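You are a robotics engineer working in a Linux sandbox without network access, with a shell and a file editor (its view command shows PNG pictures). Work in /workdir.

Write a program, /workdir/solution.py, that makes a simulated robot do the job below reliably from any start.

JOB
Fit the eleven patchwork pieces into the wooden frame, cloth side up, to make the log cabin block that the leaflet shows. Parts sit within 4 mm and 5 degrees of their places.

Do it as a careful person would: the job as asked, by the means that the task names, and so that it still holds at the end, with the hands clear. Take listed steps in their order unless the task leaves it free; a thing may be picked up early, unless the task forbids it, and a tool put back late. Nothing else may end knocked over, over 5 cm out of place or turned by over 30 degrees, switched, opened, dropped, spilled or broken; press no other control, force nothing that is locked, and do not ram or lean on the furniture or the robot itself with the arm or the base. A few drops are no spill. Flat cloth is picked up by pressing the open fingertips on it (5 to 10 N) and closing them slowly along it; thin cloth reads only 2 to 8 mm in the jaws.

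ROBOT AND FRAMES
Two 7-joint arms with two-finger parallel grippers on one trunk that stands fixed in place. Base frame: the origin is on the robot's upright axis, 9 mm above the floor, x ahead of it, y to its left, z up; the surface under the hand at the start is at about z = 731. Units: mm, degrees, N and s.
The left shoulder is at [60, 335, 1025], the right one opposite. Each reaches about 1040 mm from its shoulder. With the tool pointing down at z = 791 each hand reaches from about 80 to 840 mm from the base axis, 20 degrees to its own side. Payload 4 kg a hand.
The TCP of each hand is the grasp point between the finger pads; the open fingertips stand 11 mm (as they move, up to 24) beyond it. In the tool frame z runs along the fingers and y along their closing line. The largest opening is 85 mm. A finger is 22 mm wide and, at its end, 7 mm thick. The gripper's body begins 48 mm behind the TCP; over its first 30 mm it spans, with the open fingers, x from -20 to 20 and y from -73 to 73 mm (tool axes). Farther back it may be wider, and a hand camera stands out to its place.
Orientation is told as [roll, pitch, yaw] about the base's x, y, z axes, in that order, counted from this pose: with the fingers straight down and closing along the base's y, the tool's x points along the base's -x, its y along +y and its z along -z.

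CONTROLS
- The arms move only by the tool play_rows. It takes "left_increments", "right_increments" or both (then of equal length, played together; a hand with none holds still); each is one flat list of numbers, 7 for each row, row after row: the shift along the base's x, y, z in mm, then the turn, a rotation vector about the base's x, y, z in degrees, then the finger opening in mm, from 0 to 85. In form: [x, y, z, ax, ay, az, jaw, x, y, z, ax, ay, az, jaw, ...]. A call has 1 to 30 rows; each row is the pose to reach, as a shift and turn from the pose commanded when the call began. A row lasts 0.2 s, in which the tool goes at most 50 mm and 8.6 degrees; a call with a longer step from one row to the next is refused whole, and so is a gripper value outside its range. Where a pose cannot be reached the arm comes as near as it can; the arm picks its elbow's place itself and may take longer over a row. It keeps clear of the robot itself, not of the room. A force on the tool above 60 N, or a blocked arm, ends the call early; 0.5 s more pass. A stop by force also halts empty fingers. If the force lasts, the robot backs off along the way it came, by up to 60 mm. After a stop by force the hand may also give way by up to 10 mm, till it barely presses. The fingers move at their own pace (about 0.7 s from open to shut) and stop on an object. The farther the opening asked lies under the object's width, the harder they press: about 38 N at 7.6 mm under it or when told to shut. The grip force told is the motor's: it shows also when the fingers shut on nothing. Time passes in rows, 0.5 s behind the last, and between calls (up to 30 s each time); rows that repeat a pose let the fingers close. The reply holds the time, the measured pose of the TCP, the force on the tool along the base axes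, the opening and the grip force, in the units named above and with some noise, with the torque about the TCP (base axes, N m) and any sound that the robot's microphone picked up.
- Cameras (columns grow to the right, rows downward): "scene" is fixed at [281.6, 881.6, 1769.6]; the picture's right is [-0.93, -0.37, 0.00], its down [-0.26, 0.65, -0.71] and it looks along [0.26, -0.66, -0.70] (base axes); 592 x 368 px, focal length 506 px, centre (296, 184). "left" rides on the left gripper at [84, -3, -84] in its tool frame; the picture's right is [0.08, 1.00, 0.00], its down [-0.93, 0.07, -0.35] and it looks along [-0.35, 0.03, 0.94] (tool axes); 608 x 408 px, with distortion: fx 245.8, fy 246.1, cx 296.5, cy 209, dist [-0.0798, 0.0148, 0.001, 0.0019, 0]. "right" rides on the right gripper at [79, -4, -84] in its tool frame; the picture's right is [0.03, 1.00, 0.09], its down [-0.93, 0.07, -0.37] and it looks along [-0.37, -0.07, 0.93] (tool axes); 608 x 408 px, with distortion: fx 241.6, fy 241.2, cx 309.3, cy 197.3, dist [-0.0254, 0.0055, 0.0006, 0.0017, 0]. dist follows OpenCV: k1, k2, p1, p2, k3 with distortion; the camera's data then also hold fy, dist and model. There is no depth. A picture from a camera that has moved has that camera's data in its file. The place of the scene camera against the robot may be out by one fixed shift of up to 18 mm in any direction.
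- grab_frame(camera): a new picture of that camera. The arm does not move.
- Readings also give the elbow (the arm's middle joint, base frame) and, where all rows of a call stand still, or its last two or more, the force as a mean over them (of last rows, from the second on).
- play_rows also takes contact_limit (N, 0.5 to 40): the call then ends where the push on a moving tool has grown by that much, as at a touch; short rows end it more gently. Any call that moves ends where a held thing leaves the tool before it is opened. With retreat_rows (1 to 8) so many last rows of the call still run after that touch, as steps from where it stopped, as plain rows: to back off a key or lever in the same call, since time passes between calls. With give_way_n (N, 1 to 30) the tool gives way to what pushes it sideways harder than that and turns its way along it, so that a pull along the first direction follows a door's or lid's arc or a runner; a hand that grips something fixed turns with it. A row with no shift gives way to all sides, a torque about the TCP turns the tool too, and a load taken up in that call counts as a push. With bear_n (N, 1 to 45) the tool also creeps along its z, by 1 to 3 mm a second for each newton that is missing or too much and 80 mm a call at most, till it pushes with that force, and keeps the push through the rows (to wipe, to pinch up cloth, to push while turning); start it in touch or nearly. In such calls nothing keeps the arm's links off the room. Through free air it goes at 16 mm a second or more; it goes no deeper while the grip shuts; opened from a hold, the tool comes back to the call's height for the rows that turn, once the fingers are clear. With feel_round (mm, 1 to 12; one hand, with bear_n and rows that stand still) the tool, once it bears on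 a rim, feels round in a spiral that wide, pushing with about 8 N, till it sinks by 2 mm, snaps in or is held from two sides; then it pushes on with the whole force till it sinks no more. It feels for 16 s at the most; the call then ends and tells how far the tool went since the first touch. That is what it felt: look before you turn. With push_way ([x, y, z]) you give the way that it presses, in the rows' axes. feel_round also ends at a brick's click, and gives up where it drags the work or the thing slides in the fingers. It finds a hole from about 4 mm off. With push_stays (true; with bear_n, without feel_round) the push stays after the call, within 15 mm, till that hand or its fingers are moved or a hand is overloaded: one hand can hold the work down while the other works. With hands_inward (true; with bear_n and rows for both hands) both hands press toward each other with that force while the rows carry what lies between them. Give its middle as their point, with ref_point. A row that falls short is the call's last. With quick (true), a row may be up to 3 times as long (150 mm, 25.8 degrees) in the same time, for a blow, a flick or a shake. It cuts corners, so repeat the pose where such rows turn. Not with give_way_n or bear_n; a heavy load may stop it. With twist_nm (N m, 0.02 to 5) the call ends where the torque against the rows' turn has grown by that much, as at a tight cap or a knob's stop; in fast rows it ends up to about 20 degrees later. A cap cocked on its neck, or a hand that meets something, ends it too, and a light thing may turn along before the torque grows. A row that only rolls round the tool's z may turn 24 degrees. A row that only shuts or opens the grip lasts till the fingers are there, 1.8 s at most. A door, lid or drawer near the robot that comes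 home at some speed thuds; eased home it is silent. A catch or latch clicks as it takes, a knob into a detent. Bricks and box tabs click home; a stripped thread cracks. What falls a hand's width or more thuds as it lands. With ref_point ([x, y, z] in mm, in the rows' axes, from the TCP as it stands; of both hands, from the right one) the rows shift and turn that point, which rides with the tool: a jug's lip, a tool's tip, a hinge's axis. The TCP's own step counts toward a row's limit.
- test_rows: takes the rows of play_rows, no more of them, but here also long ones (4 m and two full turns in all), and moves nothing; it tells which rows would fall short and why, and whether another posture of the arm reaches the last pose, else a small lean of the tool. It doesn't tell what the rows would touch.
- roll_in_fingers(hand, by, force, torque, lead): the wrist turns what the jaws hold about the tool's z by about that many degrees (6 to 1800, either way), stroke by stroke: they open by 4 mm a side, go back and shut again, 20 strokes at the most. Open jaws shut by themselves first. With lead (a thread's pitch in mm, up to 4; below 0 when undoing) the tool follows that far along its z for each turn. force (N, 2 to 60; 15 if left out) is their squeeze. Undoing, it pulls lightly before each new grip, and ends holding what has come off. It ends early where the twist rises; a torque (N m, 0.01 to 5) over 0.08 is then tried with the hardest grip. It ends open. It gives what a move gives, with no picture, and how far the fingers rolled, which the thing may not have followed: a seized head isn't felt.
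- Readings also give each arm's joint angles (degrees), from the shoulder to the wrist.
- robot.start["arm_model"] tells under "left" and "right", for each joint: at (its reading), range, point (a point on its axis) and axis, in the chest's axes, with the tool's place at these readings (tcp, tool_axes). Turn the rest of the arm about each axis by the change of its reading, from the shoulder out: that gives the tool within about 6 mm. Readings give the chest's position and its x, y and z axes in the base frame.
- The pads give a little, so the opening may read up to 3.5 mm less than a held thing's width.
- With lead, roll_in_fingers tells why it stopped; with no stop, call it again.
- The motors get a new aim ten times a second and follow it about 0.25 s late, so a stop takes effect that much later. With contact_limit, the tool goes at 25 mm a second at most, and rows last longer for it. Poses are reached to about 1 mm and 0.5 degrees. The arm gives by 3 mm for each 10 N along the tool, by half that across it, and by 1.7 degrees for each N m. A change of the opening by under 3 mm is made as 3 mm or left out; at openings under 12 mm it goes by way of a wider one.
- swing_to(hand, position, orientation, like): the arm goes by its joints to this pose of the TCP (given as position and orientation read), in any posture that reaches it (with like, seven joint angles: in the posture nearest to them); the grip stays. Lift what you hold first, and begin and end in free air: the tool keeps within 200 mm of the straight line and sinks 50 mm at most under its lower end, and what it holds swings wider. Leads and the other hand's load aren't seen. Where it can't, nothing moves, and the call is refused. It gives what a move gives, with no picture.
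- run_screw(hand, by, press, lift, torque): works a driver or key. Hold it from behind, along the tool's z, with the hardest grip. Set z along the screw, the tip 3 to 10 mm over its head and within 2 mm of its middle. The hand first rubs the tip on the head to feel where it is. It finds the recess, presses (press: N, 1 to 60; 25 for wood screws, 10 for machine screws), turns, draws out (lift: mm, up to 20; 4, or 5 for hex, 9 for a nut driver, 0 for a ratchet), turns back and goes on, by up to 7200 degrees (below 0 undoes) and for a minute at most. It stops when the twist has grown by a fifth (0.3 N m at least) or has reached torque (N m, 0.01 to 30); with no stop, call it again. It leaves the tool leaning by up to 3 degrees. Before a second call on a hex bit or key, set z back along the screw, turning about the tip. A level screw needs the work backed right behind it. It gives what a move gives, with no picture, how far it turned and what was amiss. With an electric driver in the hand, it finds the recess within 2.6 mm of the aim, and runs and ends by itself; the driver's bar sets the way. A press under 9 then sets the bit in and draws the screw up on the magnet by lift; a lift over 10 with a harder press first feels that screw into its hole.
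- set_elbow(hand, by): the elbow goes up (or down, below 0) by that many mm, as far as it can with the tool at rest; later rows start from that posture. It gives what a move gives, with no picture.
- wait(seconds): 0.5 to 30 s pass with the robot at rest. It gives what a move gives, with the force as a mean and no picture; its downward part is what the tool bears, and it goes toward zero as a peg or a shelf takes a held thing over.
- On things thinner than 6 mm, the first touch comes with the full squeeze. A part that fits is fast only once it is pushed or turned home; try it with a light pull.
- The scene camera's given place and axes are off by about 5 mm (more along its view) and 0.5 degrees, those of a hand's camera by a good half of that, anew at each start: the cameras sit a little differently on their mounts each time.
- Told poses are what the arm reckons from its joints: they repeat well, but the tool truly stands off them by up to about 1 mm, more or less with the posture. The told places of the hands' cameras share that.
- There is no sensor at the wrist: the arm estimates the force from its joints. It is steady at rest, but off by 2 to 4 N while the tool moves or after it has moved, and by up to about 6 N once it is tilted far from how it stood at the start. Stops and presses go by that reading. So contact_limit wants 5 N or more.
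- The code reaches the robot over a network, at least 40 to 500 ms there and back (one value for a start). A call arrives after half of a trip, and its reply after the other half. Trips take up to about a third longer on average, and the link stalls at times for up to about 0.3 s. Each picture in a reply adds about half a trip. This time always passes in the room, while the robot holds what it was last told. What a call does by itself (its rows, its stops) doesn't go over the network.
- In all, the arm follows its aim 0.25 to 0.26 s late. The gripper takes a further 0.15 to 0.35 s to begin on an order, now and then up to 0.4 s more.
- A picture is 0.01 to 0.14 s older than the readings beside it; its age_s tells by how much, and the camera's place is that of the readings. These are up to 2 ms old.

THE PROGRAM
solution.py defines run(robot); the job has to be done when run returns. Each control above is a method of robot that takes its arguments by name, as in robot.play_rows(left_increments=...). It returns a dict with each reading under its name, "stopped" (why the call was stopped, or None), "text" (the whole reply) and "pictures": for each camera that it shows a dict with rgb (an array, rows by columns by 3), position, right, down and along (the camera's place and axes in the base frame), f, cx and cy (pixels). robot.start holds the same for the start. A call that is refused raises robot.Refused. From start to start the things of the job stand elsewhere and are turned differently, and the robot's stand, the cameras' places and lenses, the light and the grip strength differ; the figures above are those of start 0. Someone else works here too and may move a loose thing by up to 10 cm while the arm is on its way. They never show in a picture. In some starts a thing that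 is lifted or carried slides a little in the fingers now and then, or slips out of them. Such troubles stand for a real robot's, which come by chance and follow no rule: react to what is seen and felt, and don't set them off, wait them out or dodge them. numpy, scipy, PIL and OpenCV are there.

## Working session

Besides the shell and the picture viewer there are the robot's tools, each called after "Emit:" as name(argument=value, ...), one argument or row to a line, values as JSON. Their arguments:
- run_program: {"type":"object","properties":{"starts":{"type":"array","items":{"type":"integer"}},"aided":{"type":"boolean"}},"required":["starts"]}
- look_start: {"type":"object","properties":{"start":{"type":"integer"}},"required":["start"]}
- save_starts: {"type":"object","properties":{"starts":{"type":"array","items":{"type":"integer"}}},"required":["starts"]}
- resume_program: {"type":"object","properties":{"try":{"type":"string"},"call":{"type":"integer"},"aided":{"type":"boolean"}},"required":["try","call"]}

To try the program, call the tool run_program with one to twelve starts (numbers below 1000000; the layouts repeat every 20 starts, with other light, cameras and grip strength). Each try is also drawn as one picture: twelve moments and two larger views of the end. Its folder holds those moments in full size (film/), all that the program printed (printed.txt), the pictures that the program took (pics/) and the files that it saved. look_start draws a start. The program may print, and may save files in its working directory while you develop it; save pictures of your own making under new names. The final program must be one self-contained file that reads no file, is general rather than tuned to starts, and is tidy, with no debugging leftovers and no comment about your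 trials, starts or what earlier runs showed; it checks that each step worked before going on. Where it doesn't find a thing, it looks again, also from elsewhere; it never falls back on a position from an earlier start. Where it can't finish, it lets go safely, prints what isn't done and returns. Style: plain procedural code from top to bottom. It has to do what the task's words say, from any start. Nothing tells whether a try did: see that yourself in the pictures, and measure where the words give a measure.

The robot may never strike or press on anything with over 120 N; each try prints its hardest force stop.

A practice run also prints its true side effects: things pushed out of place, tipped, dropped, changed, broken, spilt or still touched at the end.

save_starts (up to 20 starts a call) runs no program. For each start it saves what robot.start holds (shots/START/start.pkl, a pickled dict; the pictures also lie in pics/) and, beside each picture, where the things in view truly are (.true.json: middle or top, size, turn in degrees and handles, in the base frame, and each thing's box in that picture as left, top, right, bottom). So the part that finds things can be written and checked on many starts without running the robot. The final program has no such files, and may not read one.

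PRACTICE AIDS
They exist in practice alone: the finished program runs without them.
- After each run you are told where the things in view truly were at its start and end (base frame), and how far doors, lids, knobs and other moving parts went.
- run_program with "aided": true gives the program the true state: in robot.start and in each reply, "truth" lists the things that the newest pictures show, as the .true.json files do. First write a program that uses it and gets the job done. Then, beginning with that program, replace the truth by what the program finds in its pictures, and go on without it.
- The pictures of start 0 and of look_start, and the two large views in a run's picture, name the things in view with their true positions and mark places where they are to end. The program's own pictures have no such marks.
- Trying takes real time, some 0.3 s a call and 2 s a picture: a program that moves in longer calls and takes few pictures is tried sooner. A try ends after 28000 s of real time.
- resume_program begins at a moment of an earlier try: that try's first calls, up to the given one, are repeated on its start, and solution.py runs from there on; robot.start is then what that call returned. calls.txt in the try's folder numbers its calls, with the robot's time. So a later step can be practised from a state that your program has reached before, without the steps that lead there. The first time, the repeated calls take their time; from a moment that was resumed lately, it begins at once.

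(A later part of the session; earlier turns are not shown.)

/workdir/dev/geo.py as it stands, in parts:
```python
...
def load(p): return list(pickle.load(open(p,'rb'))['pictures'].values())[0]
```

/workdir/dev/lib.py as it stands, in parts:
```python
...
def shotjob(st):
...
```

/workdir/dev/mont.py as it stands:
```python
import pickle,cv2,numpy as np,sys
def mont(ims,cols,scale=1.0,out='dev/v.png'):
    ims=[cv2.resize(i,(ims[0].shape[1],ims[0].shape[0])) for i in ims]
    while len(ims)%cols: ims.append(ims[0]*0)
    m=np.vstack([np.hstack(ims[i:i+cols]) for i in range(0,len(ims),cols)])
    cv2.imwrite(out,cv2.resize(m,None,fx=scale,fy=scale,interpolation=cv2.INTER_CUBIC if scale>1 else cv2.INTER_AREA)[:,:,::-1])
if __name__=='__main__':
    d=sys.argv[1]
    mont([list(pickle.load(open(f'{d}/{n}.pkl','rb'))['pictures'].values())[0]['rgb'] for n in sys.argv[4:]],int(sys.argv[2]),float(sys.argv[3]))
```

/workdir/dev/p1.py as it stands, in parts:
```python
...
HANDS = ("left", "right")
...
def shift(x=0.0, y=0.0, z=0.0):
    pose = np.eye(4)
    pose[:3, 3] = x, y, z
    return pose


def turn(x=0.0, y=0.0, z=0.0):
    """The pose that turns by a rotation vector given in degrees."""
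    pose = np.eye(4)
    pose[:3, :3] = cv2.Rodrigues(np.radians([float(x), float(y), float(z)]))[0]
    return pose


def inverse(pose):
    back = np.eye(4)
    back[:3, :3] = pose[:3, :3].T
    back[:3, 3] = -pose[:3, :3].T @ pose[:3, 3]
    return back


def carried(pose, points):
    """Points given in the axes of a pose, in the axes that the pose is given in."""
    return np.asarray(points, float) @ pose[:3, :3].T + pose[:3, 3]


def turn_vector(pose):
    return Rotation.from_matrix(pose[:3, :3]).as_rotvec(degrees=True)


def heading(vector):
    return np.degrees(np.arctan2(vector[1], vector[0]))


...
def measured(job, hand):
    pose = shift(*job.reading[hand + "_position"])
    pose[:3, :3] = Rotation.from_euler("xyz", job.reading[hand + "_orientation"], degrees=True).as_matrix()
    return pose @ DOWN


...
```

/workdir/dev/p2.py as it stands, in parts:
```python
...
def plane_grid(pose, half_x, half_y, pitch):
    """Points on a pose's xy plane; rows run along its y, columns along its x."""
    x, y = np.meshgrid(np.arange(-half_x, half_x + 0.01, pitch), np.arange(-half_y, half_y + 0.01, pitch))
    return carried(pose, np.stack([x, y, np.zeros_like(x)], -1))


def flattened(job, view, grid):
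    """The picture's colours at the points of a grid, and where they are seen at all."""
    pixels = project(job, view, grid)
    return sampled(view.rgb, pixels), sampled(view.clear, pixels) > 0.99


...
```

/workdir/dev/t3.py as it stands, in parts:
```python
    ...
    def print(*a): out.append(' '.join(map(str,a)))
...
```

Emit:
run_program(
  starts=[7,3],
  aided=true,
)

```text
start 7: the program ran to its end; ended at 1014 s after 431 calls; force stops 0; side effects: none; picture: runs/014_start7/film.png
truly, at the start (base frame, mm): red patchwork square middle [510.0, 118.0, 762.0], turned 34.0 degrees; cream patchwork square middle [526.0, 288.0, 762.0], turned -104.0 degrees; yellow patchwork strip middle [741.0, -116.0, 762.0], turned -22.0 degrees; green patchwork strip middle [813.0, 379.0, 762.0], turned 4.0 degrees; teal patchwork strip middle [728.0, 217.0, 762.0], turned -172.0 degrees; pink patchwork strip middle [848.0, -204.0, 759.0], turned 86.0 degrees; white patchwork strip middle [646.0, 353.0, 762.0], turned 4.0 degrees; blue patchwork strip middle [538.0, -179.0, 762.0], turned 90.0 degrees; purple patchwork strip middle [697.0, -194.0, 762.0], turned -37.0 degrees; orange patchwork strip middle [825.0, 459.0, 758.0], turned 151.0 degrees; beige patchwork strip middle [654.0, -325.0, 760.0], turned 163.0 degrees; wooden block frame middle [669.0, 68.0, 761.0], turned -89.0 degrees; red-edged project board middle [669.0, 68.0, 749.0], turned -89.0 degrees
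truly, at the end (base frame, mm): red patchwork square middle [510.0, 118.0, 762.0], turned 34.0 degrees; cream patchwork square middle [526.0, 288.0, 762.0], turned -104.0 degrees; yellow patchwork strip middle [664.0, 66.0, 767.0], turned 92.0 degrees; green patchwork strip middle [665.0, 114.0, 767.0], turned 1.0 degrees; teal patchwork strip middle [714.0, 83.0, 767.0], turned 92.0 degrees; pink patchwork strip middle [683.0, 19.0, 767.0], turned -178.0 degrees; white patchwork strip middle [619.0, 66.0, 767.0], turned -88.0 degrees; blue patchwork strip middle [664.0, 147.0, 767.0], turned 2.0 degrees; purple patchwork strip middle [746.0, 85.0, 767.0], turned 92.0 degrees; orange patchwork strip middle [685.0, -12.0, 767.0], turned -178.0 degrees; beige patchwork strip middle [588.0, 65.0, 767.0], turned 92.0 degrees; pattern binder middle [910.0, -428.0, 914.0], turned -85.0 degrees
est press of base, trunk or arm so far: 81 N
stops so far: 12
stopped in row 12 (right hand): the arm was blocked; the commanded pose is now the measured one
Trouble: the right hand did not arrive (stopped in row 12 (right hand): the arm was blocked; the commanded pose is now the measured one)
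[955] PLAY right [20.9 34.8 -3. ] [-2.3 -1.  -0.1] [-37.3, 35.1, -51.8, 97.7, 31.1, 60.0, 105.8] [0.3, 1.0, 0.5] hardest press of base, trunk or arm so far: 81 N
stops so far: 13
stopped in row 4 (right hand): the arm was blocked (upper arm on something outside); the commanded pose is now the measured one
Trouble: the right hand did not arrive (stopped in row 4 (right hand): the arm was blocked (upper arm on something outside); the commanded pose is now the measured one)
[957] PLAY right [12.2 29.9 -1.1] [-1.4 -0.9 -1.4] [-36.6, 33.3, -49.0, 98.4, 28.6, 59.8, 109.5] [-0.8, 0.2, 0.7] hardest press of base, trunk or arm so far: 81 N
stops so far: 14
stopped in row 4 (right hand): the arm was blocked (upper arm on something outside); the commanded pose is now the measured one
Trouble: the right hand did not arrive (stopped in row 4 (right hand): the arm was blocked (upper arm on something outside); the commanded pose is now the measured one)
[973] doubtful yellow [665.5  78.2 773.6] 0.24 ('true', [664.0, 66.0, 767.0], 92.0, 0)
[994] doubtful yellow [744.8 -11.4 781.7] 0.28 ('true', [664.0, 66.0, 767.0], 92.0, 0)
[1005] doubtful yellow [638.8 -13.3 781.7] 0.31 ('true', [664.0, 66.0, 767.0], 92.0, 0)
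[1009] PLAY right [31.4 92.1 -7.7] [-5.9 -1.5 -0.6] [-33.4, 36.4, -55.4, 99.5, 34.3, 56.2, 97.0] [-1.1, -0.2, 0.3] hardest press of base, trunk or arm so far: 81 N
stops so far: 15
stopped in row 11 (right hand): the arm was blocked (upper arm on something outside); the commanded pose is now the measured one
Trouble: the right hand did not arrive (stopped in row 11 (right hand): the arm was blocked (upper arm on something outside); the commanded pose is now the measured one)
[1014] PLAY right [18.7 68.4 -4.1] [-3.8 -0.7 -1.9] [-34.8, 34.5, -52.7, 99.5, 30.7, 57.8, 103.7] [-0.5, 1.7, -0.1] hardest press of base, trunk or arm so far: 81 N
stops so far: 16
stopped in row 4 (right hand): the arm was blocked (upper arm on something outside); the commanded pose is now the measured one
Trouble: the right hand did not arrive (stopped in row 4 (right hand): the arm was blocked (upper arm on something outside); the commanded pose is now the measured one)
Not fitted: yellow, cream, red

start 3: the program ran to its end; ended at 762 s after 366 calls; force stops 0; side effects: none; picture: runs/014_start3/film.png
truly, at the start (base frame, mm): red patchwork square middle [520.0, 150.0, 763.0], turned 178.0 degrees; cream patchwork square middle [504.0, -145.0, 763.0], turned -108.0 degrees; yellow patchwork strip middle [792.0, 335.0, 760.0], turned 108.0 degrees; green patchwork strip middle [678.0, -166.0, 763.0], turned -137.0 degrees; teal patchwork strip middle [765.0, 172.0, 763.0], turned 102.0 degrees; pink patchwork strip middle [777.0, -294.0, 763.0], turned 8.0 degrees; white patchwork strip middle [622.0, 244.0, 763.0], turned 45.0 degrees; blue patchwork strip middle [548.0, -238.0, 763.0], turned -173.0 degrees; purple patchwork strip middle [600.0, 359.0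, 763.0], turned 5.0 degrees; orange patchwork strip middle [658.0, -273.0, 763.0], turned 14.0 degrees; beige patchwork strip middle [643.0, -340.0, 763.0], turned -176.0 degrees; wooden block frame middle [625.0, 3.0, 762.0], turned -89.0 degrees; red-edged project board middle [625.0, 3.0, 750.0], turned -89.0 degrees
truly, at the end (base frame, mm): red patchwork square middle [635.0, 21.0, 768.0], turned -89.0 degrees; cream patchwork square middle [638.0, -12.0, 768.0], turned 3.0 degrees; yellow patchwork strip middle [603.0, 4.0, 768.0], turned -89.0 degrees; green patchwork strip middle [620.0, 53.0, 768.0], turned 1.0 degrees; teal patchwork strip middle [670.0, 21.0, 768.0], turned 91.0 degrees; pink patchwork strip middle [638.0, -45.0, 768.0], turned 1.0 degrees; white patchwork strip middle [572.0, 4.0, 768.0], turned 91.0 degrees; blue patchwork strip middle [619.0, 85.0, 768.0], turned -179.0 degrees; purple patchwork strip middle [702.0, 20.0, 768.0], turned -89.0 degrees; orange patchwork strip middle [639.0, -77.0, 768.0], turned 1.0 degrees; beige patchwork strip middle [540.0, 3.0, 768.0], turned -89.0 degrees; orange thread reel middle [395.0, 725.0, 764.0], turned -89.0 degrees; case middle [603.0, 753.0, 773.0], turned -89.0 degrees; pattern binder middle [859.0, -506.0, 910.0], turned -88.0 degrees; tomato pincushion middle [911.0, 440.0, 766.0]
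[91] bearings 0.82 32.0 [623.9   3.3 754. ] missing [] ('binder out by', -1)
[116]    picked beige 1.0 [ 0.2 -0.6 -3.2] [-0.   0.2 -0.1] true [-1.   1.1  1.1]
[122]    slid 3.7 beige 0.88 [-0.1 -0.8 -4.1] [-0.  -1.4 -0. ] true [0.6 0.8 1. ]
[218] frame at hover 8 0.42
[319] frame at hover 19 0.68
[372]    slid 1.8 pink 1.0 [-0.1 -0.6 -1.4] [ 0.  -2.4  0.3] true [-2.2  0.2  1.1]
[372] frame at hover 35 0.75
[427] frame at hover 21 0.5
[496] frame at hover 35 0.68
[541] indirect yellow grasp ('left', 10, 12) slide None
[554]    picked yellow 0.96 [ 8.9 -0.2  0.9] [-0.  -0.5  0.1] true [ 0.8 -0.1  3.1]
[556] set aside yellow [-15.2 171.8  31.8]
[593] frame at hover 18 0.71
[649]    slid 2.3 cream 1.0 [ 0.1 -0.   0.8] [-0.  10.4  0.1] true [-0.9  0.8  0.9]
[649] frame at hover 30 0.69
[699] frame at hover 14 0.72
[707] laying stopped stopped in row 21 (left hand): the force on the tool changed by as much as was asked; the commanded pose now lies on the row's line, as far along as the tool got [ 1.2 -0.2  6.5]
[708] set aside red [  0.2 175.   33.7]
All eleven pieces are fitted.
```

```bash
cd /workdir && grep -v '^stops\|^Trouble: the right hand did' runs/014_start7/printed.txt | cut -c1-210 | head -48
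```

```text
[90] bearings 0.82 31.44 [668.7  67.3 753.2] missing [] ('binder out by', -7)
[109] indirect beige grasp ('right', 0, 0) slide None
[124] set aside beige [ -37.4 -350.    28.5]
[160]    slid 2.5 beige 0.97 [-1.2 -0.4 -1.9] [ 0.  -1.6  0.3] true [-0.8 -0.1  1.8]
[198] indirect orange grasp ('left', 10, 11) slide None
[220] set aside orange [-137.3  378.9   22.5]
[254]    slid 3.2 orange 0.89 [-1.2 -0.7 -3.7] [ 0.  -0.2 -0.7] true [-0.6  0.4 -4.1]
[256]    slid 5.8 orange 0.95 [-0.9  0.4 -3.9] [-0.   1.5  0.6] true [ 0.3  0.6 -2. ]
[436] SLIP stopped in row 7 (left hand): the held thing left the tool; the commanded pose is now the measured one [643.7 254.6 820.8]
Trouble: the white piece slipped out of the fingers
[444] sight white left 0.19 [-1.1 -3.1 -0.5] False ('true', [645.0, 286.0, 762.0], -16.0, 0)
[469]    slid 2.3 white 0.99 [-0.3 -0.1 -3.7] [-0.  -1.  -0.2] true [-0.3 -0.1 -1.8]
[509] indirect pink grasp None slide ('left', 3, array([-31.4,   1.6]))
[535] PLAY left [ -4.3   1.5 -11. ] [-1.1 -0.4 -0. ] [27.3, 76.9, -32.7, 37.6, 55.1, 27.7, 30.2] [-1.1, 0.6, -2.9] 
[546] indirect pink grasp ('right', 10, 6) slide None
[558] set aside pink [ -52.1 -203.6   29.8]
[644]    slid 3.6 teal 1.0 [ 1.4  0.1 -3.5] [-0.   1.5 -0.2] true [ 0.1 -0.2 -0.5]
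[646]    slid 2.0 teal 1.0 [ 2.7 -0.3 -4.1] [-0.  -3.2 -0.1] true [ 0.6 -0.3  0.9]
[695]    slid 2.7 green 1.0 [-1.3 -0.  -1.2] [ 0.  -3.1 -0. ] true [0.1 0.1 0.4]
[748] SLIP stopped in row 9 (right hand): the held thing left the tool; the commanded pose is now the measured one [717.4 -77.1 824.7]
Trouble: the yellow piece slipped out of the fingers
[794] PLAY right [ 18.8  49.4 -10.9] [ 0.2 -0.5 23.4] [-34.6, 37.7, -53.4, 96.5, 33.9, 63.3, 77.6] [-1.1, 1.7, 0.4] stops so far: 1
stopped in row 3 (right hand): the arm was blocked (upper arm on something outside); the commanded pose is now the measured one
[797] PLAY right [14.6 52.6 -9.2] [ 0.3 -0.7 18. ] [-33.1, 36.1, -51.0, 97.2, 31.9, 62.4, 83.9] [-0.2, 0.4, 0.5] hardest press of base, trunk or arm so far: 81 N
stopped in row 3 (right hand): the arm was blocked (upper arm on something outside); the commanded pose is now the measured one
[799] PLAY right [ 8.4 42.3 -1.6] [ 0.1 -0.6  7.9] [-35.1, 34.5, -51.0, 97.8, 30.5, 62.3, 96.4] [-1.6, 0.6, 0.9] hardest press of base, trunk or arm so far: 81 N
stopped in row 4 (right hand): the arm was blocked (upper arm on something outside); the commanded pose is now the measured one
[802] PLAY right [ 5.1 28.5  1.7] [ 0.  -0.6  1. ] [-36.4, 33.1, -49.3, 98.2, 28.6, 61.7, 106.7] [-0.9, 0.6, 1.0] hardest press of base, trunk or arm so far: 81 N
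stopped in row 4 (right hand): the arm was blocked (upper arm on something outside); the commanded pose is now the measured one
[804] PLAY right [1.5 6.6 0.8] [-0.  -0.2 -0.6] [-40.1, 33.3, -49.9, 98.5, 28.6, 61.7, 111.4] [0.3, 1.3, -0.4] hardest press of base, trunk or arm so far: 81 N
[806] PLAY right [0.5 7.  2.1] [ 0.1 -0.2 -1.4] [-37.8, 31.8, -46.2, 98.4, 26.1, 61.0, 114.3] [-0.4, -0.2, 1.1] hardest press of base, trunk or arm so far: 81 N
stopped in row 5 (right hand): the arm was blocked (upper arm on something outside); the commanded pose is now the measured one
[821] doubtful yellow [665.6  77.8 773.5] 0.28 ('true', [664.0, 66.0, 767.0], 92.0, 0)
[846] doubtful yellow [745.5  -7.2 781. ] 0.19 ('true', [664.0, 66.0, 767.0], 92.0, 0)
[852] PLAY right [30.2 54.8 -4. ] [-3.5 -1.4 -1.3] [-34.7, 35.4, -51.3, 97.4, 31.1, 58.6, 104.9] [-2.8, 0.8, 1.3] hardest press of base, trunk or arm so far: 81 N
stopped in row 14 (right hand): the arm was blocked (upper arm on something outside); the commanded pose is now the measured one
[854] PLAY right [12.4 27.7  0.8] [-1.4 -0.7 -1.9] [-36.9, 33.2, -49.0, 98.0, 28.1, 60.2, 110.7] [-1.7, 0.8, 0.7] hardest press of base, trunk or arm so far: 81 N
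stopped in row 4 (right hand): the arm was blocked (upper arm on something outside); the commanded pose is now the measured one
[876] doubtful yellow [664.3  79.5 774.9] 0.18 ('true', [664.0, 66.0, 767.0], 92.0, 0)
[896] doubtful yellow [728.2 -13.2 781.2] 0.29 ('true', [664.0, 66.0, 767.0], 92.0, 0)
[900] PLAY right [33.1 57.6 -6.4] [-2.1 -0.5 12.1] [-34.5, 38.0, -53.9, 95.4, 33.8, 62.1, 88.9] [-1.3, 0.3, 0.1] hardest press of base, trunk or arm so far: 81 N
stopped in row 13 (right hand): the arm was blocked (upper arm on something outside); the commanded pose is now the measured one
[903] PLAY right [27.9 59.2 -4.9] [-1.6 -0.4  8.3] [-33.0, 36.4, -51.3, 95.8, 31.5, 61.6, 94.2] [-0.3, 0.7, 0.8] hardest press of base, trunk or arm so far: 81 N
stopped in row 3 (right hand): the arm was blocked (upper arm on something outside); the commanded pose is now the measured one
[906] PLAY right [14.  39.1 -1.1] [-0.8 -0.6  2.4] [-35.1, 34.1, -49.6, 97.5, 29.3, 61.1, 103.8] [-1.2, 0.5, 1.8] hardest press of base, trunk or arm so far: 81 N
stopped in row 4 (right hand): the arm was blocked (upper arm on something outside); the commanded pose is now the measured one
[908] PLAY right [ 2.2 14.3  0.5] [-0.  -0.2 -1. ] [-37.2, 32.3, -47.0, 98.4, 26.8, 60.9, 112.4] [-0.7, 1.1, 0.9] hardest press of base, trunk or arm so far: 81 N
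stopped in row 5 (right hand): the arm was blocked; the commanded pose is now the measured one
```

View /workdir/runs/014_start7/film.png

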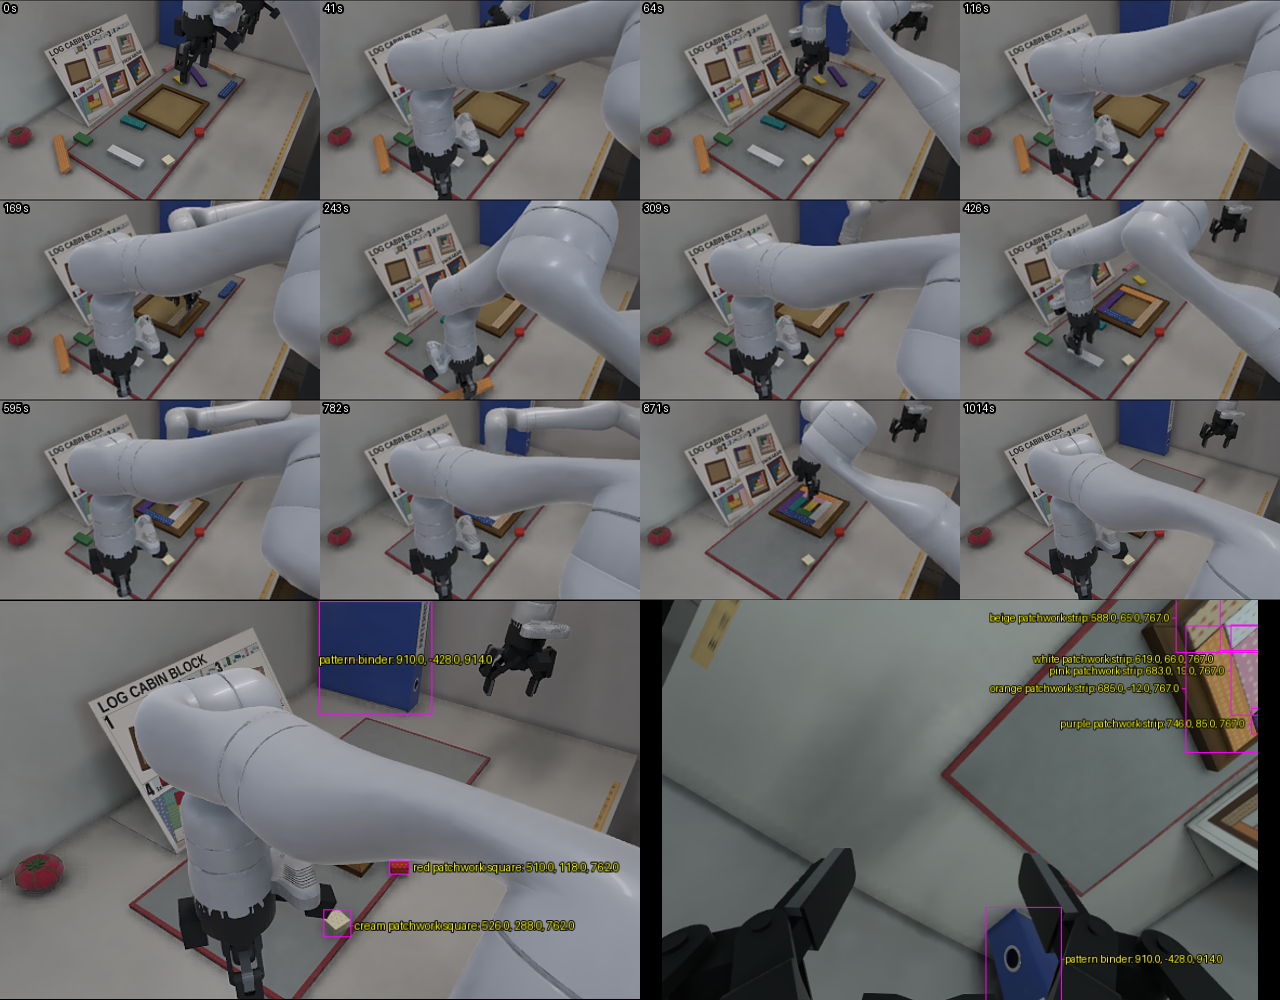

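```bash
cd /workdir && export OMP_NUM_THREADS=1 && cat > dev/t7.py <<'E'
from lib import *
d=pickle.load(open(glob.glob('runs/014_start7/d*end.pkl')[0],'rb')); job=d['job']
print(job.board[:3,3])
for e in d['trail']:
    if e[1]=='right' and (e[5][1]<-440 or 'blocked' in str(e[7])): print(e[0],e[5],e[4],e[8][:3,3].round(),'BLOCKED' if 'blocked' in str(e[7]) else '')
    if e[0]>806: break
s=pickle.load(open('shots/7/start.pkl','rb')); print(s['arm_model']['right'])
for st in range(20):
    s=pickle.load(open(f'shots/{st}/start.pkl','rb')); j,T=shotjob(st)
    print(st,'board',j.board[:2,3],round(heading(j.board[:3,0])),'R elbow',s['right_elbow'],s['right_joint angles'][:5],'L',s['left_elbow'],s['left_joint angles'][:3])
E
python3 dev/t7.py
```

```text
[668.63  68.62 753.17]
46.0 [221.0, -469.9, 1387.0] [-39.1, 31.1, -45.5, 98.0, 24.8, 61.1, 115.9] [ 490. -395.  930.] 
115.9 [366.1, -477.1, 1273.9] [-24.4, 54.3, -45.2, 81.9, 42.8, 54.1, 132.7] [ 642. -325.  818.] 
118.0 [373.8, -473.2, 1266.0] [-23.4, 55.7, -43.5, 83.3, 44.5, 51.2, 130.9] [ 641. -323.  796.] 
119.9 [380.9, -476.3, 1255.1] [-23.3, 57.5, -43.6, 83.8, 46.8, 49.8, 129.2] [ 641. -322.  779.] 
121.9 [380.9, -476.3, 1255.1] [-23.3, 57.4, -43.6, 83.9, 46.8, 49.7, 129.1] [ 641. -322.  779.] 
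124.2 [367.0, -476.2, 1273.1] [-24.2, 54.5, -45.8, 82.4, 44.2, 54.1, 131.2] [ 641. -322.  817.] 
191.6 [225.0, -452.0, 1391.9] [-34.6, 29.7, -39.1, 98.8, 21.7, 59.0, 117.7] [ 490. -392.  923.] 
416.9 [225.9, -467.2, 1386.0] [-37.5, 31.3, -44.0, 98.5, 24.8, 60.3, 115.4] [ 490. -391.  923.] 
520.3 [226.8, -469.9, 1385.0] [-38.0, 31.8, -45.1, 98.3, 25.5, 60.7, 114.6] [ 490. -392.  923.] 
620.7 [227.1, -477.1, 1382.1] [-39.5, 32.5, -47.6, 98.5, 27.2, 61.1, 112.9] [ 490. -392.  923.] 
792.2 [275.1, -468.9, 1359.0] [-31.2, 38.1, -51.0, 95.3, 32.5, 62.7, 68.8] [ 516. -326.  908.] 
793.6 [264.0, -481.0, 1360.9] [-34.6, 37.7, -53.4, 96.5, 33.9, 63.3, 77.6] [ 509. -342.  912.] BLOCKED
796.7 [260.0, -469.8, 1368.2] [-33.1, 36.1, -51.0, 97.2, 31.9, 62.4, 83.9] [ 505. -339.  914.] BLOCKED
799.3 [247.0, -471.1, 1374.8] [-35.1, 34.5, -51.0, 97.8, 30.5, 62.3, 96.4] [ 498. -349.  922.] BLOCKED
801.8 [237.1, -469.9, 1380.0] [-36.4, 33.1, -49.3, 98.2, 28.6, 61.7, 106.7] [ 495. -363.  925.] BLOCKED
803.8 [229.1, -482.1, 1379.0] [-40.1, 33.3, -49.9, 98.5, 28.6, 61.7, 111.4] [ 492. -385.  924.] 
806.3 [228.0, -470.2, 1384.9] [-37.8, 31.8, -46.2, 98.4, 26.1, 61.0, 114.3] [ 490. -384.  925.] BLOCKED
{'at': [-11.68, 32.13, -49.55, 80.89, 24.42, 78.09, 141.48], 'range': [[-175.0, 175.0], [-126.0, 126.0], [-175.0, 175.0], [2.0, 145.0], [-175.0, 175.0], [-117.0, 117.0], [-175.0, 175.0]], 'point': [[60.0, -330.0, -128.4], [58.9, -335.3, 0.0], [167.2, -364.2, 178.2], [273.6, -381.9, 358.9], [430.0, -250.2, 318.4], [511.1, -185.5, 296.5], [510.9, -185.4, 129.1]], 'axis': [[0.0, 0.0, 1.0], [0.2025, 0.9793, 0.0], [-0.5208, 0.1077, -0.8469], [-0.4996, 0.7659, 0.4047], [-0.7659, -0.6088, 0.2066], [-0.6222, 0.7828, 0.0001], [0.0003, 0.0001, 1.0]], 'slides': [False, False, False, False, False, False, False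], 'tcp': [510.8, -185.4, -13.0], 'tool_axes': [[-1.0, 0.0007, 0.0003], [0.0007, 1.0, -0.0001], [-0.0003, -0.0001, -1.0]]}
0 board [687. -59.] -7 R elbow [173.0, -381.0, 1426.9] [-20.5, 17.9, -56.7, 87.7, 15.0] L [286.9, 322.9, 1379.1] [3.5, 33.1, -36.6]
1 board [655. -52.] -4 R elbow [238.9, -275.8, 1402.0] [18.7, 26.8, -23.9, 81.2, 10.9] L [208.9, 526.0, 1365.9] [-49.9, 36.6, -89.5]Traceback (most recent call last):
  File "/workdir/dev/t7.py", line 10, in <module>
    print(st,'board',j.board[:2,3],round(heading(j.board[:3,0])),'R elbow',s['right_elbow'],s['right_joint angles'][:5],'L',s['left_elbow'],s['left_joint angles'][:3])
                     ^^^^^^^
AttributeError: 'NoneType' object has no attribute 'board'
```

View /workdir/runs/014_start7/pics/000_right.png

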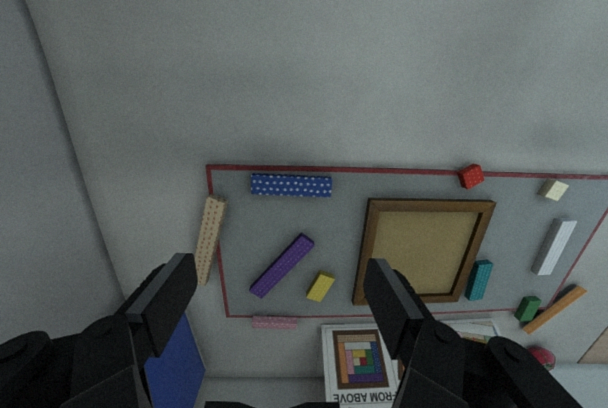

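```bash
cd /workdir && export OMP_NUM_THREADS=1 && cat > dev/t7.py <<'E'
from lib import *
ims=[]
for st in range(20):
    j,T=shotjob(st)
    if j is None: st+=40; j,T=shotjob(st)
    if j is None: print(st,'none'); continue
    s=pickle.load(open(f'shots/{st}/start.pkl','rb')); B=inverse(j.board)
    print(st,'board',j.board[:2,3],round(heading(j.board[:3,0])),'shoulders',[round(carried(B,j.shoulder[h])[1]) for h in HANDS],'elbows',[round(carried(B,s[h+'_elbow'])[1]) for h in HANDS],[round(s[h+'_elbow'][2]) for h in HANDS],'hands',[round(carried(B,s[h+'_position'])[1]) for h in HANDS],np.round(s['right_joint angles'][:3]),np.round(s['left_joint angles'][:3]))
    g=plane_grid(j.board@shift(-100,-550,-9),400,200,2.5); rgb,seen=flattened(j,j.views[1],g)
    im=np.clip((rgb-rgb[seen].mean())*2.5+128,0,255).astype(np.uint8)*seen[...,None].astype(np.uint8); im=np.ascontiguousarray(im)
    im[int((750-620)/2.5),::6]=(255,0,0); cv2.putText(im,str(st),(2,150),0,.6,(0,255,0),1); ims.append(im)
mont(ims,4)
E
python3 dev/t7.py
```

```text
0 board [687. -59.] -7 shoulders [315, -350] elbows [330, -382] [1379, 1427] hands [164, -161] [-20.  18. -57.] [  4.  33. -37.]
1 board [655. -52.] -4 shoulders [345, -324] elbows [545, -252] [1366, 1402] hands [351, -25] [ 19.  27. -24.] [-50.  37. -90.]
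42 board [718. -84.] -10 shoulders [298, -361] elbows [177, -335] [1410, 1419] hands [-3, -482] [ 1. 20. 39.] [55. 24. 10.]
3 board [625.   3.] 1 shoulders [342, -328] elbows [303, -259] [1426, 1428] hands [394, -44] [35. 17. -9.] [18. 17. 37.]
4 board [710. 113.] 8 shoulders [310, -353] elbows [320, -407] [1422, 1423] hands [168, -239] [-14.  20. -54.] [-12.  20. -32.]
5 board [682. -47.] 6 shoulders [445, -221] elbows [561, -271] [1352, 1436] hands [306, -142] [-27.  13. -56.] [-31.  40. -77.]
6 board [668. -59.] -3 shoulders [362, -307] elbows [484, -338] [1378, 1379] hands [286, -128] [-10.  33. -47.] [-28.  34. -70.]
7 board [669.  68.] 1 shoulders [278, -392] elbows [403, -443] [1381, 1384] hands [193, -251] [-12.  32. -50.] [-34.  33. -78.]
8 board [643.  67.] -1 shoulders [258, -412] elbows [297, -507] [1392, 1369] hands [129, -285] [-23.  36. -65.] [-10.  30. -41.]
9 board [648.  76.] 2 shoulders [279, -390] elbows [350, -431] [1389, 1388] hands [240, -251] [ -9.  31. -45.] [-21.  31. -38.]
10 board [648. -11.] 2 shoulders [366, -303] elbows [434, -286] [1412, 1414] hands [282, -85] [  9.  23. -32.] [-26.  24. -50.]
11 board [633. -75.] 1 shoulders [420, -250] elbows [463, -362] [1397, 1392] hands [282, -175] [-31.  30. -68.] [-13.  28. -46.]
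12 board [650. -19.] 0 shoulders [354, -316] elbows [372, -290] [1428, 1374] hands [288, -94] [  7.  34. -33.] [ -8.  17. -22.]
13 board [664. -12.] 2 shoulders [368, -302] elbows [259, -257] [1369, 1415] hands [402, -65] [ 19.  22. -21.] [25. 34. 56.]
14 board [ 695. -119.] -2 shoulders [432, -238] elbows [446, -328] [1426, 1376] hands [267, -109] [-24.  34. -64.] [ -4.  18. -39.]
15 board [651.  13.] 4 shoulders [362, -306] elbows [487, -329] [1378, 1429] hands [263, -166] [ -6.  16. -40.] [-36.  34. -81.]
16 board [690. 117.] 10 shoulders [324, -336] elbows [231, -335] [1395, 1412] hands [290, -169] [ 11.  23. -30.] [18. 28. 39.]
17 board [681. -64.] -4 shoulders [355, -314] elbows [427, -429] [1387, 1380] hands [255, -206] [-34.  33. -75.] [-15.  31. -50.]
18 board [684. -22.] 6 shoulders [420, -246] elbows [410, -115] [1427, 1373] hands [199, -285] [40. 33. 66.] [  0.  18. -35.]
19 board [712.  85.] 7 shoulders [328, -337] elbows [413, -313] [1408, 1411] hands [222, -139] [ 16.  24. -25.] [-35.  25. -65.]
```

View /workdir/dev/v.png

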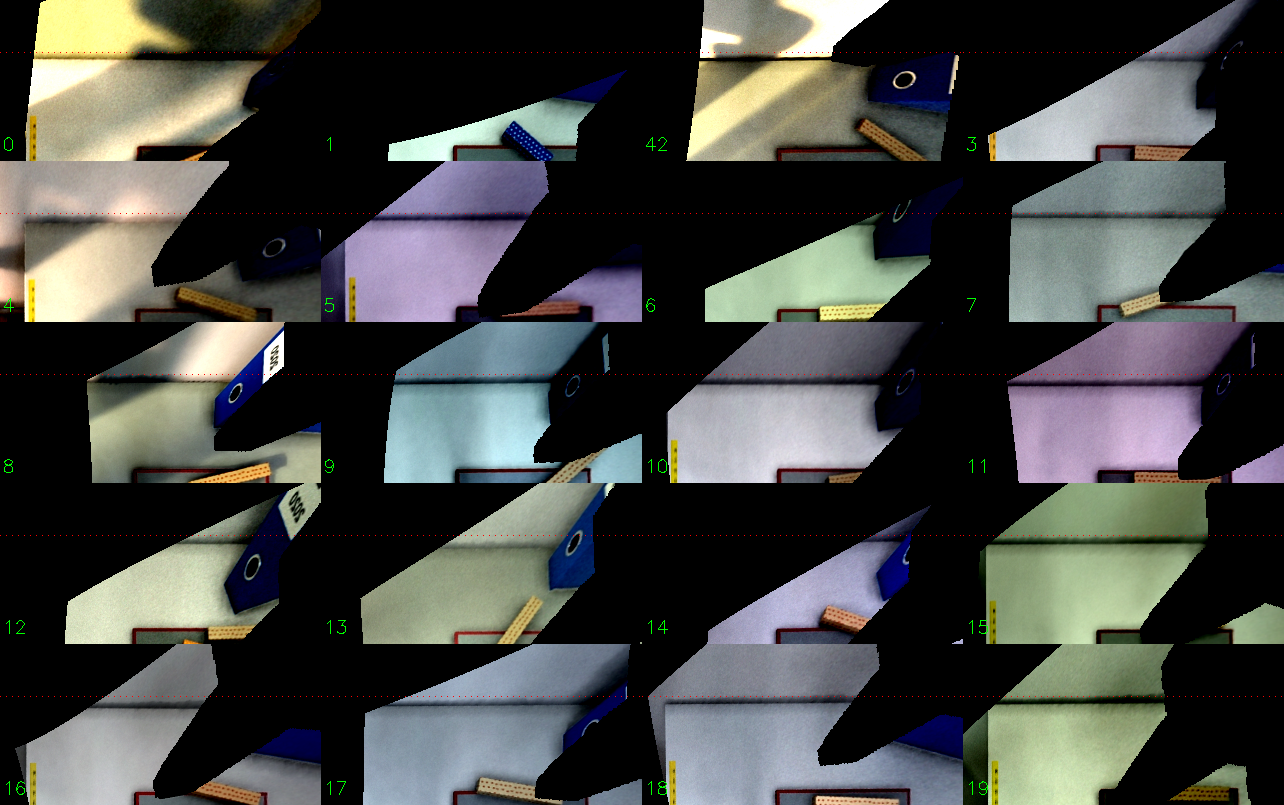

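```bash
cd /workdir && export OMP_NUM_THREADS=1 && cat > dev/t7.py <<'E'
from lib import *
def chain(model,q):
    P=np.eye(4); axes=[];pts=[]
    for a,at,p,ax in zip(q,model['at'],model['point'],model['axis']):
        axes.append(P[:3,:3]@ax); pts.append(carried(P,p))
        P=P@shift(*p)@turn(*np.array(ax)*(a-at))@shift(*-np.array(p))
    T=shift(*model['tcp']); T[:3,:3]=np.array(model['tool_axes']).T
    return P@T,np.array(axes),np.array(pts)
def sim(model,q,poses,chest,W):
    q=np.array(q,float)
    for g in poses:
        g=shift(*-chest)@g
        for _ in range(2):
            T,A,Pt=chain(model,q)
            J=np.vstack([np.cross(A,T[:3,3]-Pt).T*np.pi/180,A.T])
            e=np.r_[g[:3,3]-T[:3,3],turn_vector(g@inverse(T))]
            q=q+W*(np.linalg.pinv(J*W)@e)
    return q,chain(model,q)[2][3]+chest
for st,r in ((7,'014'),(3,'014')):
  d=pickle.load(open(glob.glob(f'runs/{r}_start{st}/d*end.pkl')[0],'rb')); s=pickle.load(open(f'shots/{st}/start.pkl','rb'))
  last={h:s[h+'_joint angles'] for h in HANDS}; le={h:s[h+'_elbow'] for h in HANDS}; R=[]
  for e in d['trail']:
    h=e[1]
    if not e[7] and len(e[2])>8:
        q,el=sim(s['arm_model'][h],last[h],e[2],np.array(s['chest position']),np.ones(7))
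        R.append((np.linalg.norm(el-e[5]),e[0],h,len(e[2]),np.array(last[h]).round(),np.array(e[4]).round(),(q-e[4]).round()[[0,2]],round(e[5][1]-le[h][1])))
    last[h]=e[4]; le[h]=e[5]
  print(np.percentile([r[0] for r in R],[50,75,90,100]))
  for r in sorted(R,key=lambda r:-r[0])[:8]: print(round(r[0]),*r[1:])
E
python3 dev/t7.py
```

```text
[ 2.36  3.21  3.76 12.63]
13 299.4 left 19 [ 15.  66. -60.  27.  53.  99. 141.] [-62.  47. -68.  91.  45.  73. 116.] [1. 3.] 358
9 502.1 left 19 [ 14.  64. -45.  27.  39.  96.  55.] [-61.  46. -68.  91.  44.  73. 116.] [1. 2.] 352
8 728.9 left 24 [ 13.  56. -32.  41.  26.  88. -34.] [-62.  49. -72.  91.  48.  76. 113.] [1. 2.] 353
7 563.0 right 14 [  5.  75. -31.  21.  32.  77.  80.] [ -8.  58. -46.  81.  41.  50. 106.] [1. 2.] -85
5 994.0 right 12 [ 14.  67. -37.  27.  35.  84.  82.] [ 10.  54. -31.  59.  29.  62.  18.] [1. 2.] -34
5 253.5 left 18 [-39.  46. -45.  99.  40.  52. -83.] [ 18.  75. -50.  27.  49.  86. -41.] [ 1. -0.] -316
5 772.2 right 30 [ 15.  71. -28.  27.  27.  84.  93.] [ 26.  68.  -9.  33.   2.  77. -93.] [1. 3.] 73
4 25.0 right 17 [ 23.  63. -31.  31.  28.  87.  65.] [ 30.  62. -18.  28.  16.  90. -20.] [-1. -2.] 43
[1.86 2.53 3.35 5.06]
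5 86.1 left 12 [ 15.  50. -27.  66.  40.  31. 131.] [ 15.  56. -30.  70.  29.  60. 137.] [-1. -1.] -5
5 44.9 right 11 [  2.  33.  -4.  74.   2.  73. 154.] [ 12.  38.  -5.  84.   8.  18. 150.] [1. 2.] 46
4 371.8 right 13 [  8.  71.  27.  27. -25.  85.  12.] [ 43.  56.  31.  64. -27.  62. -12.] [-1. -1.] 185
4 207.0 left 20 [-15.  42. -15.  80.  12.  60. 103.] [  4.  45.  13.  84. -12.  53.   7.] [1. 1.] -92
4 508.5 right 18 [ 36.  70.  24.  31. -26.  88. -23.] [ 42.  65.  28.  48. -26.  72. -20.] [-1. -2.] 22
4 352.5 left 18 [27. 50. -6. 47.  5. 83. 58.] [-29.  27. -17.  96.  10.  58. 138.] [1. 2.] 241
4 14.9 right 12 [ 35.  17.  -9.  88.   3.  75. 135.] [ 25.  51.  -8.  28.   6. 100. 153.] [1. 2.] 69
4 406.9 left 16 [-29.  27. -17.  96.  10.  58. 138.] [  7.  67. -18.  26.  17.  83. 133.] [-0.  1.] -139
```

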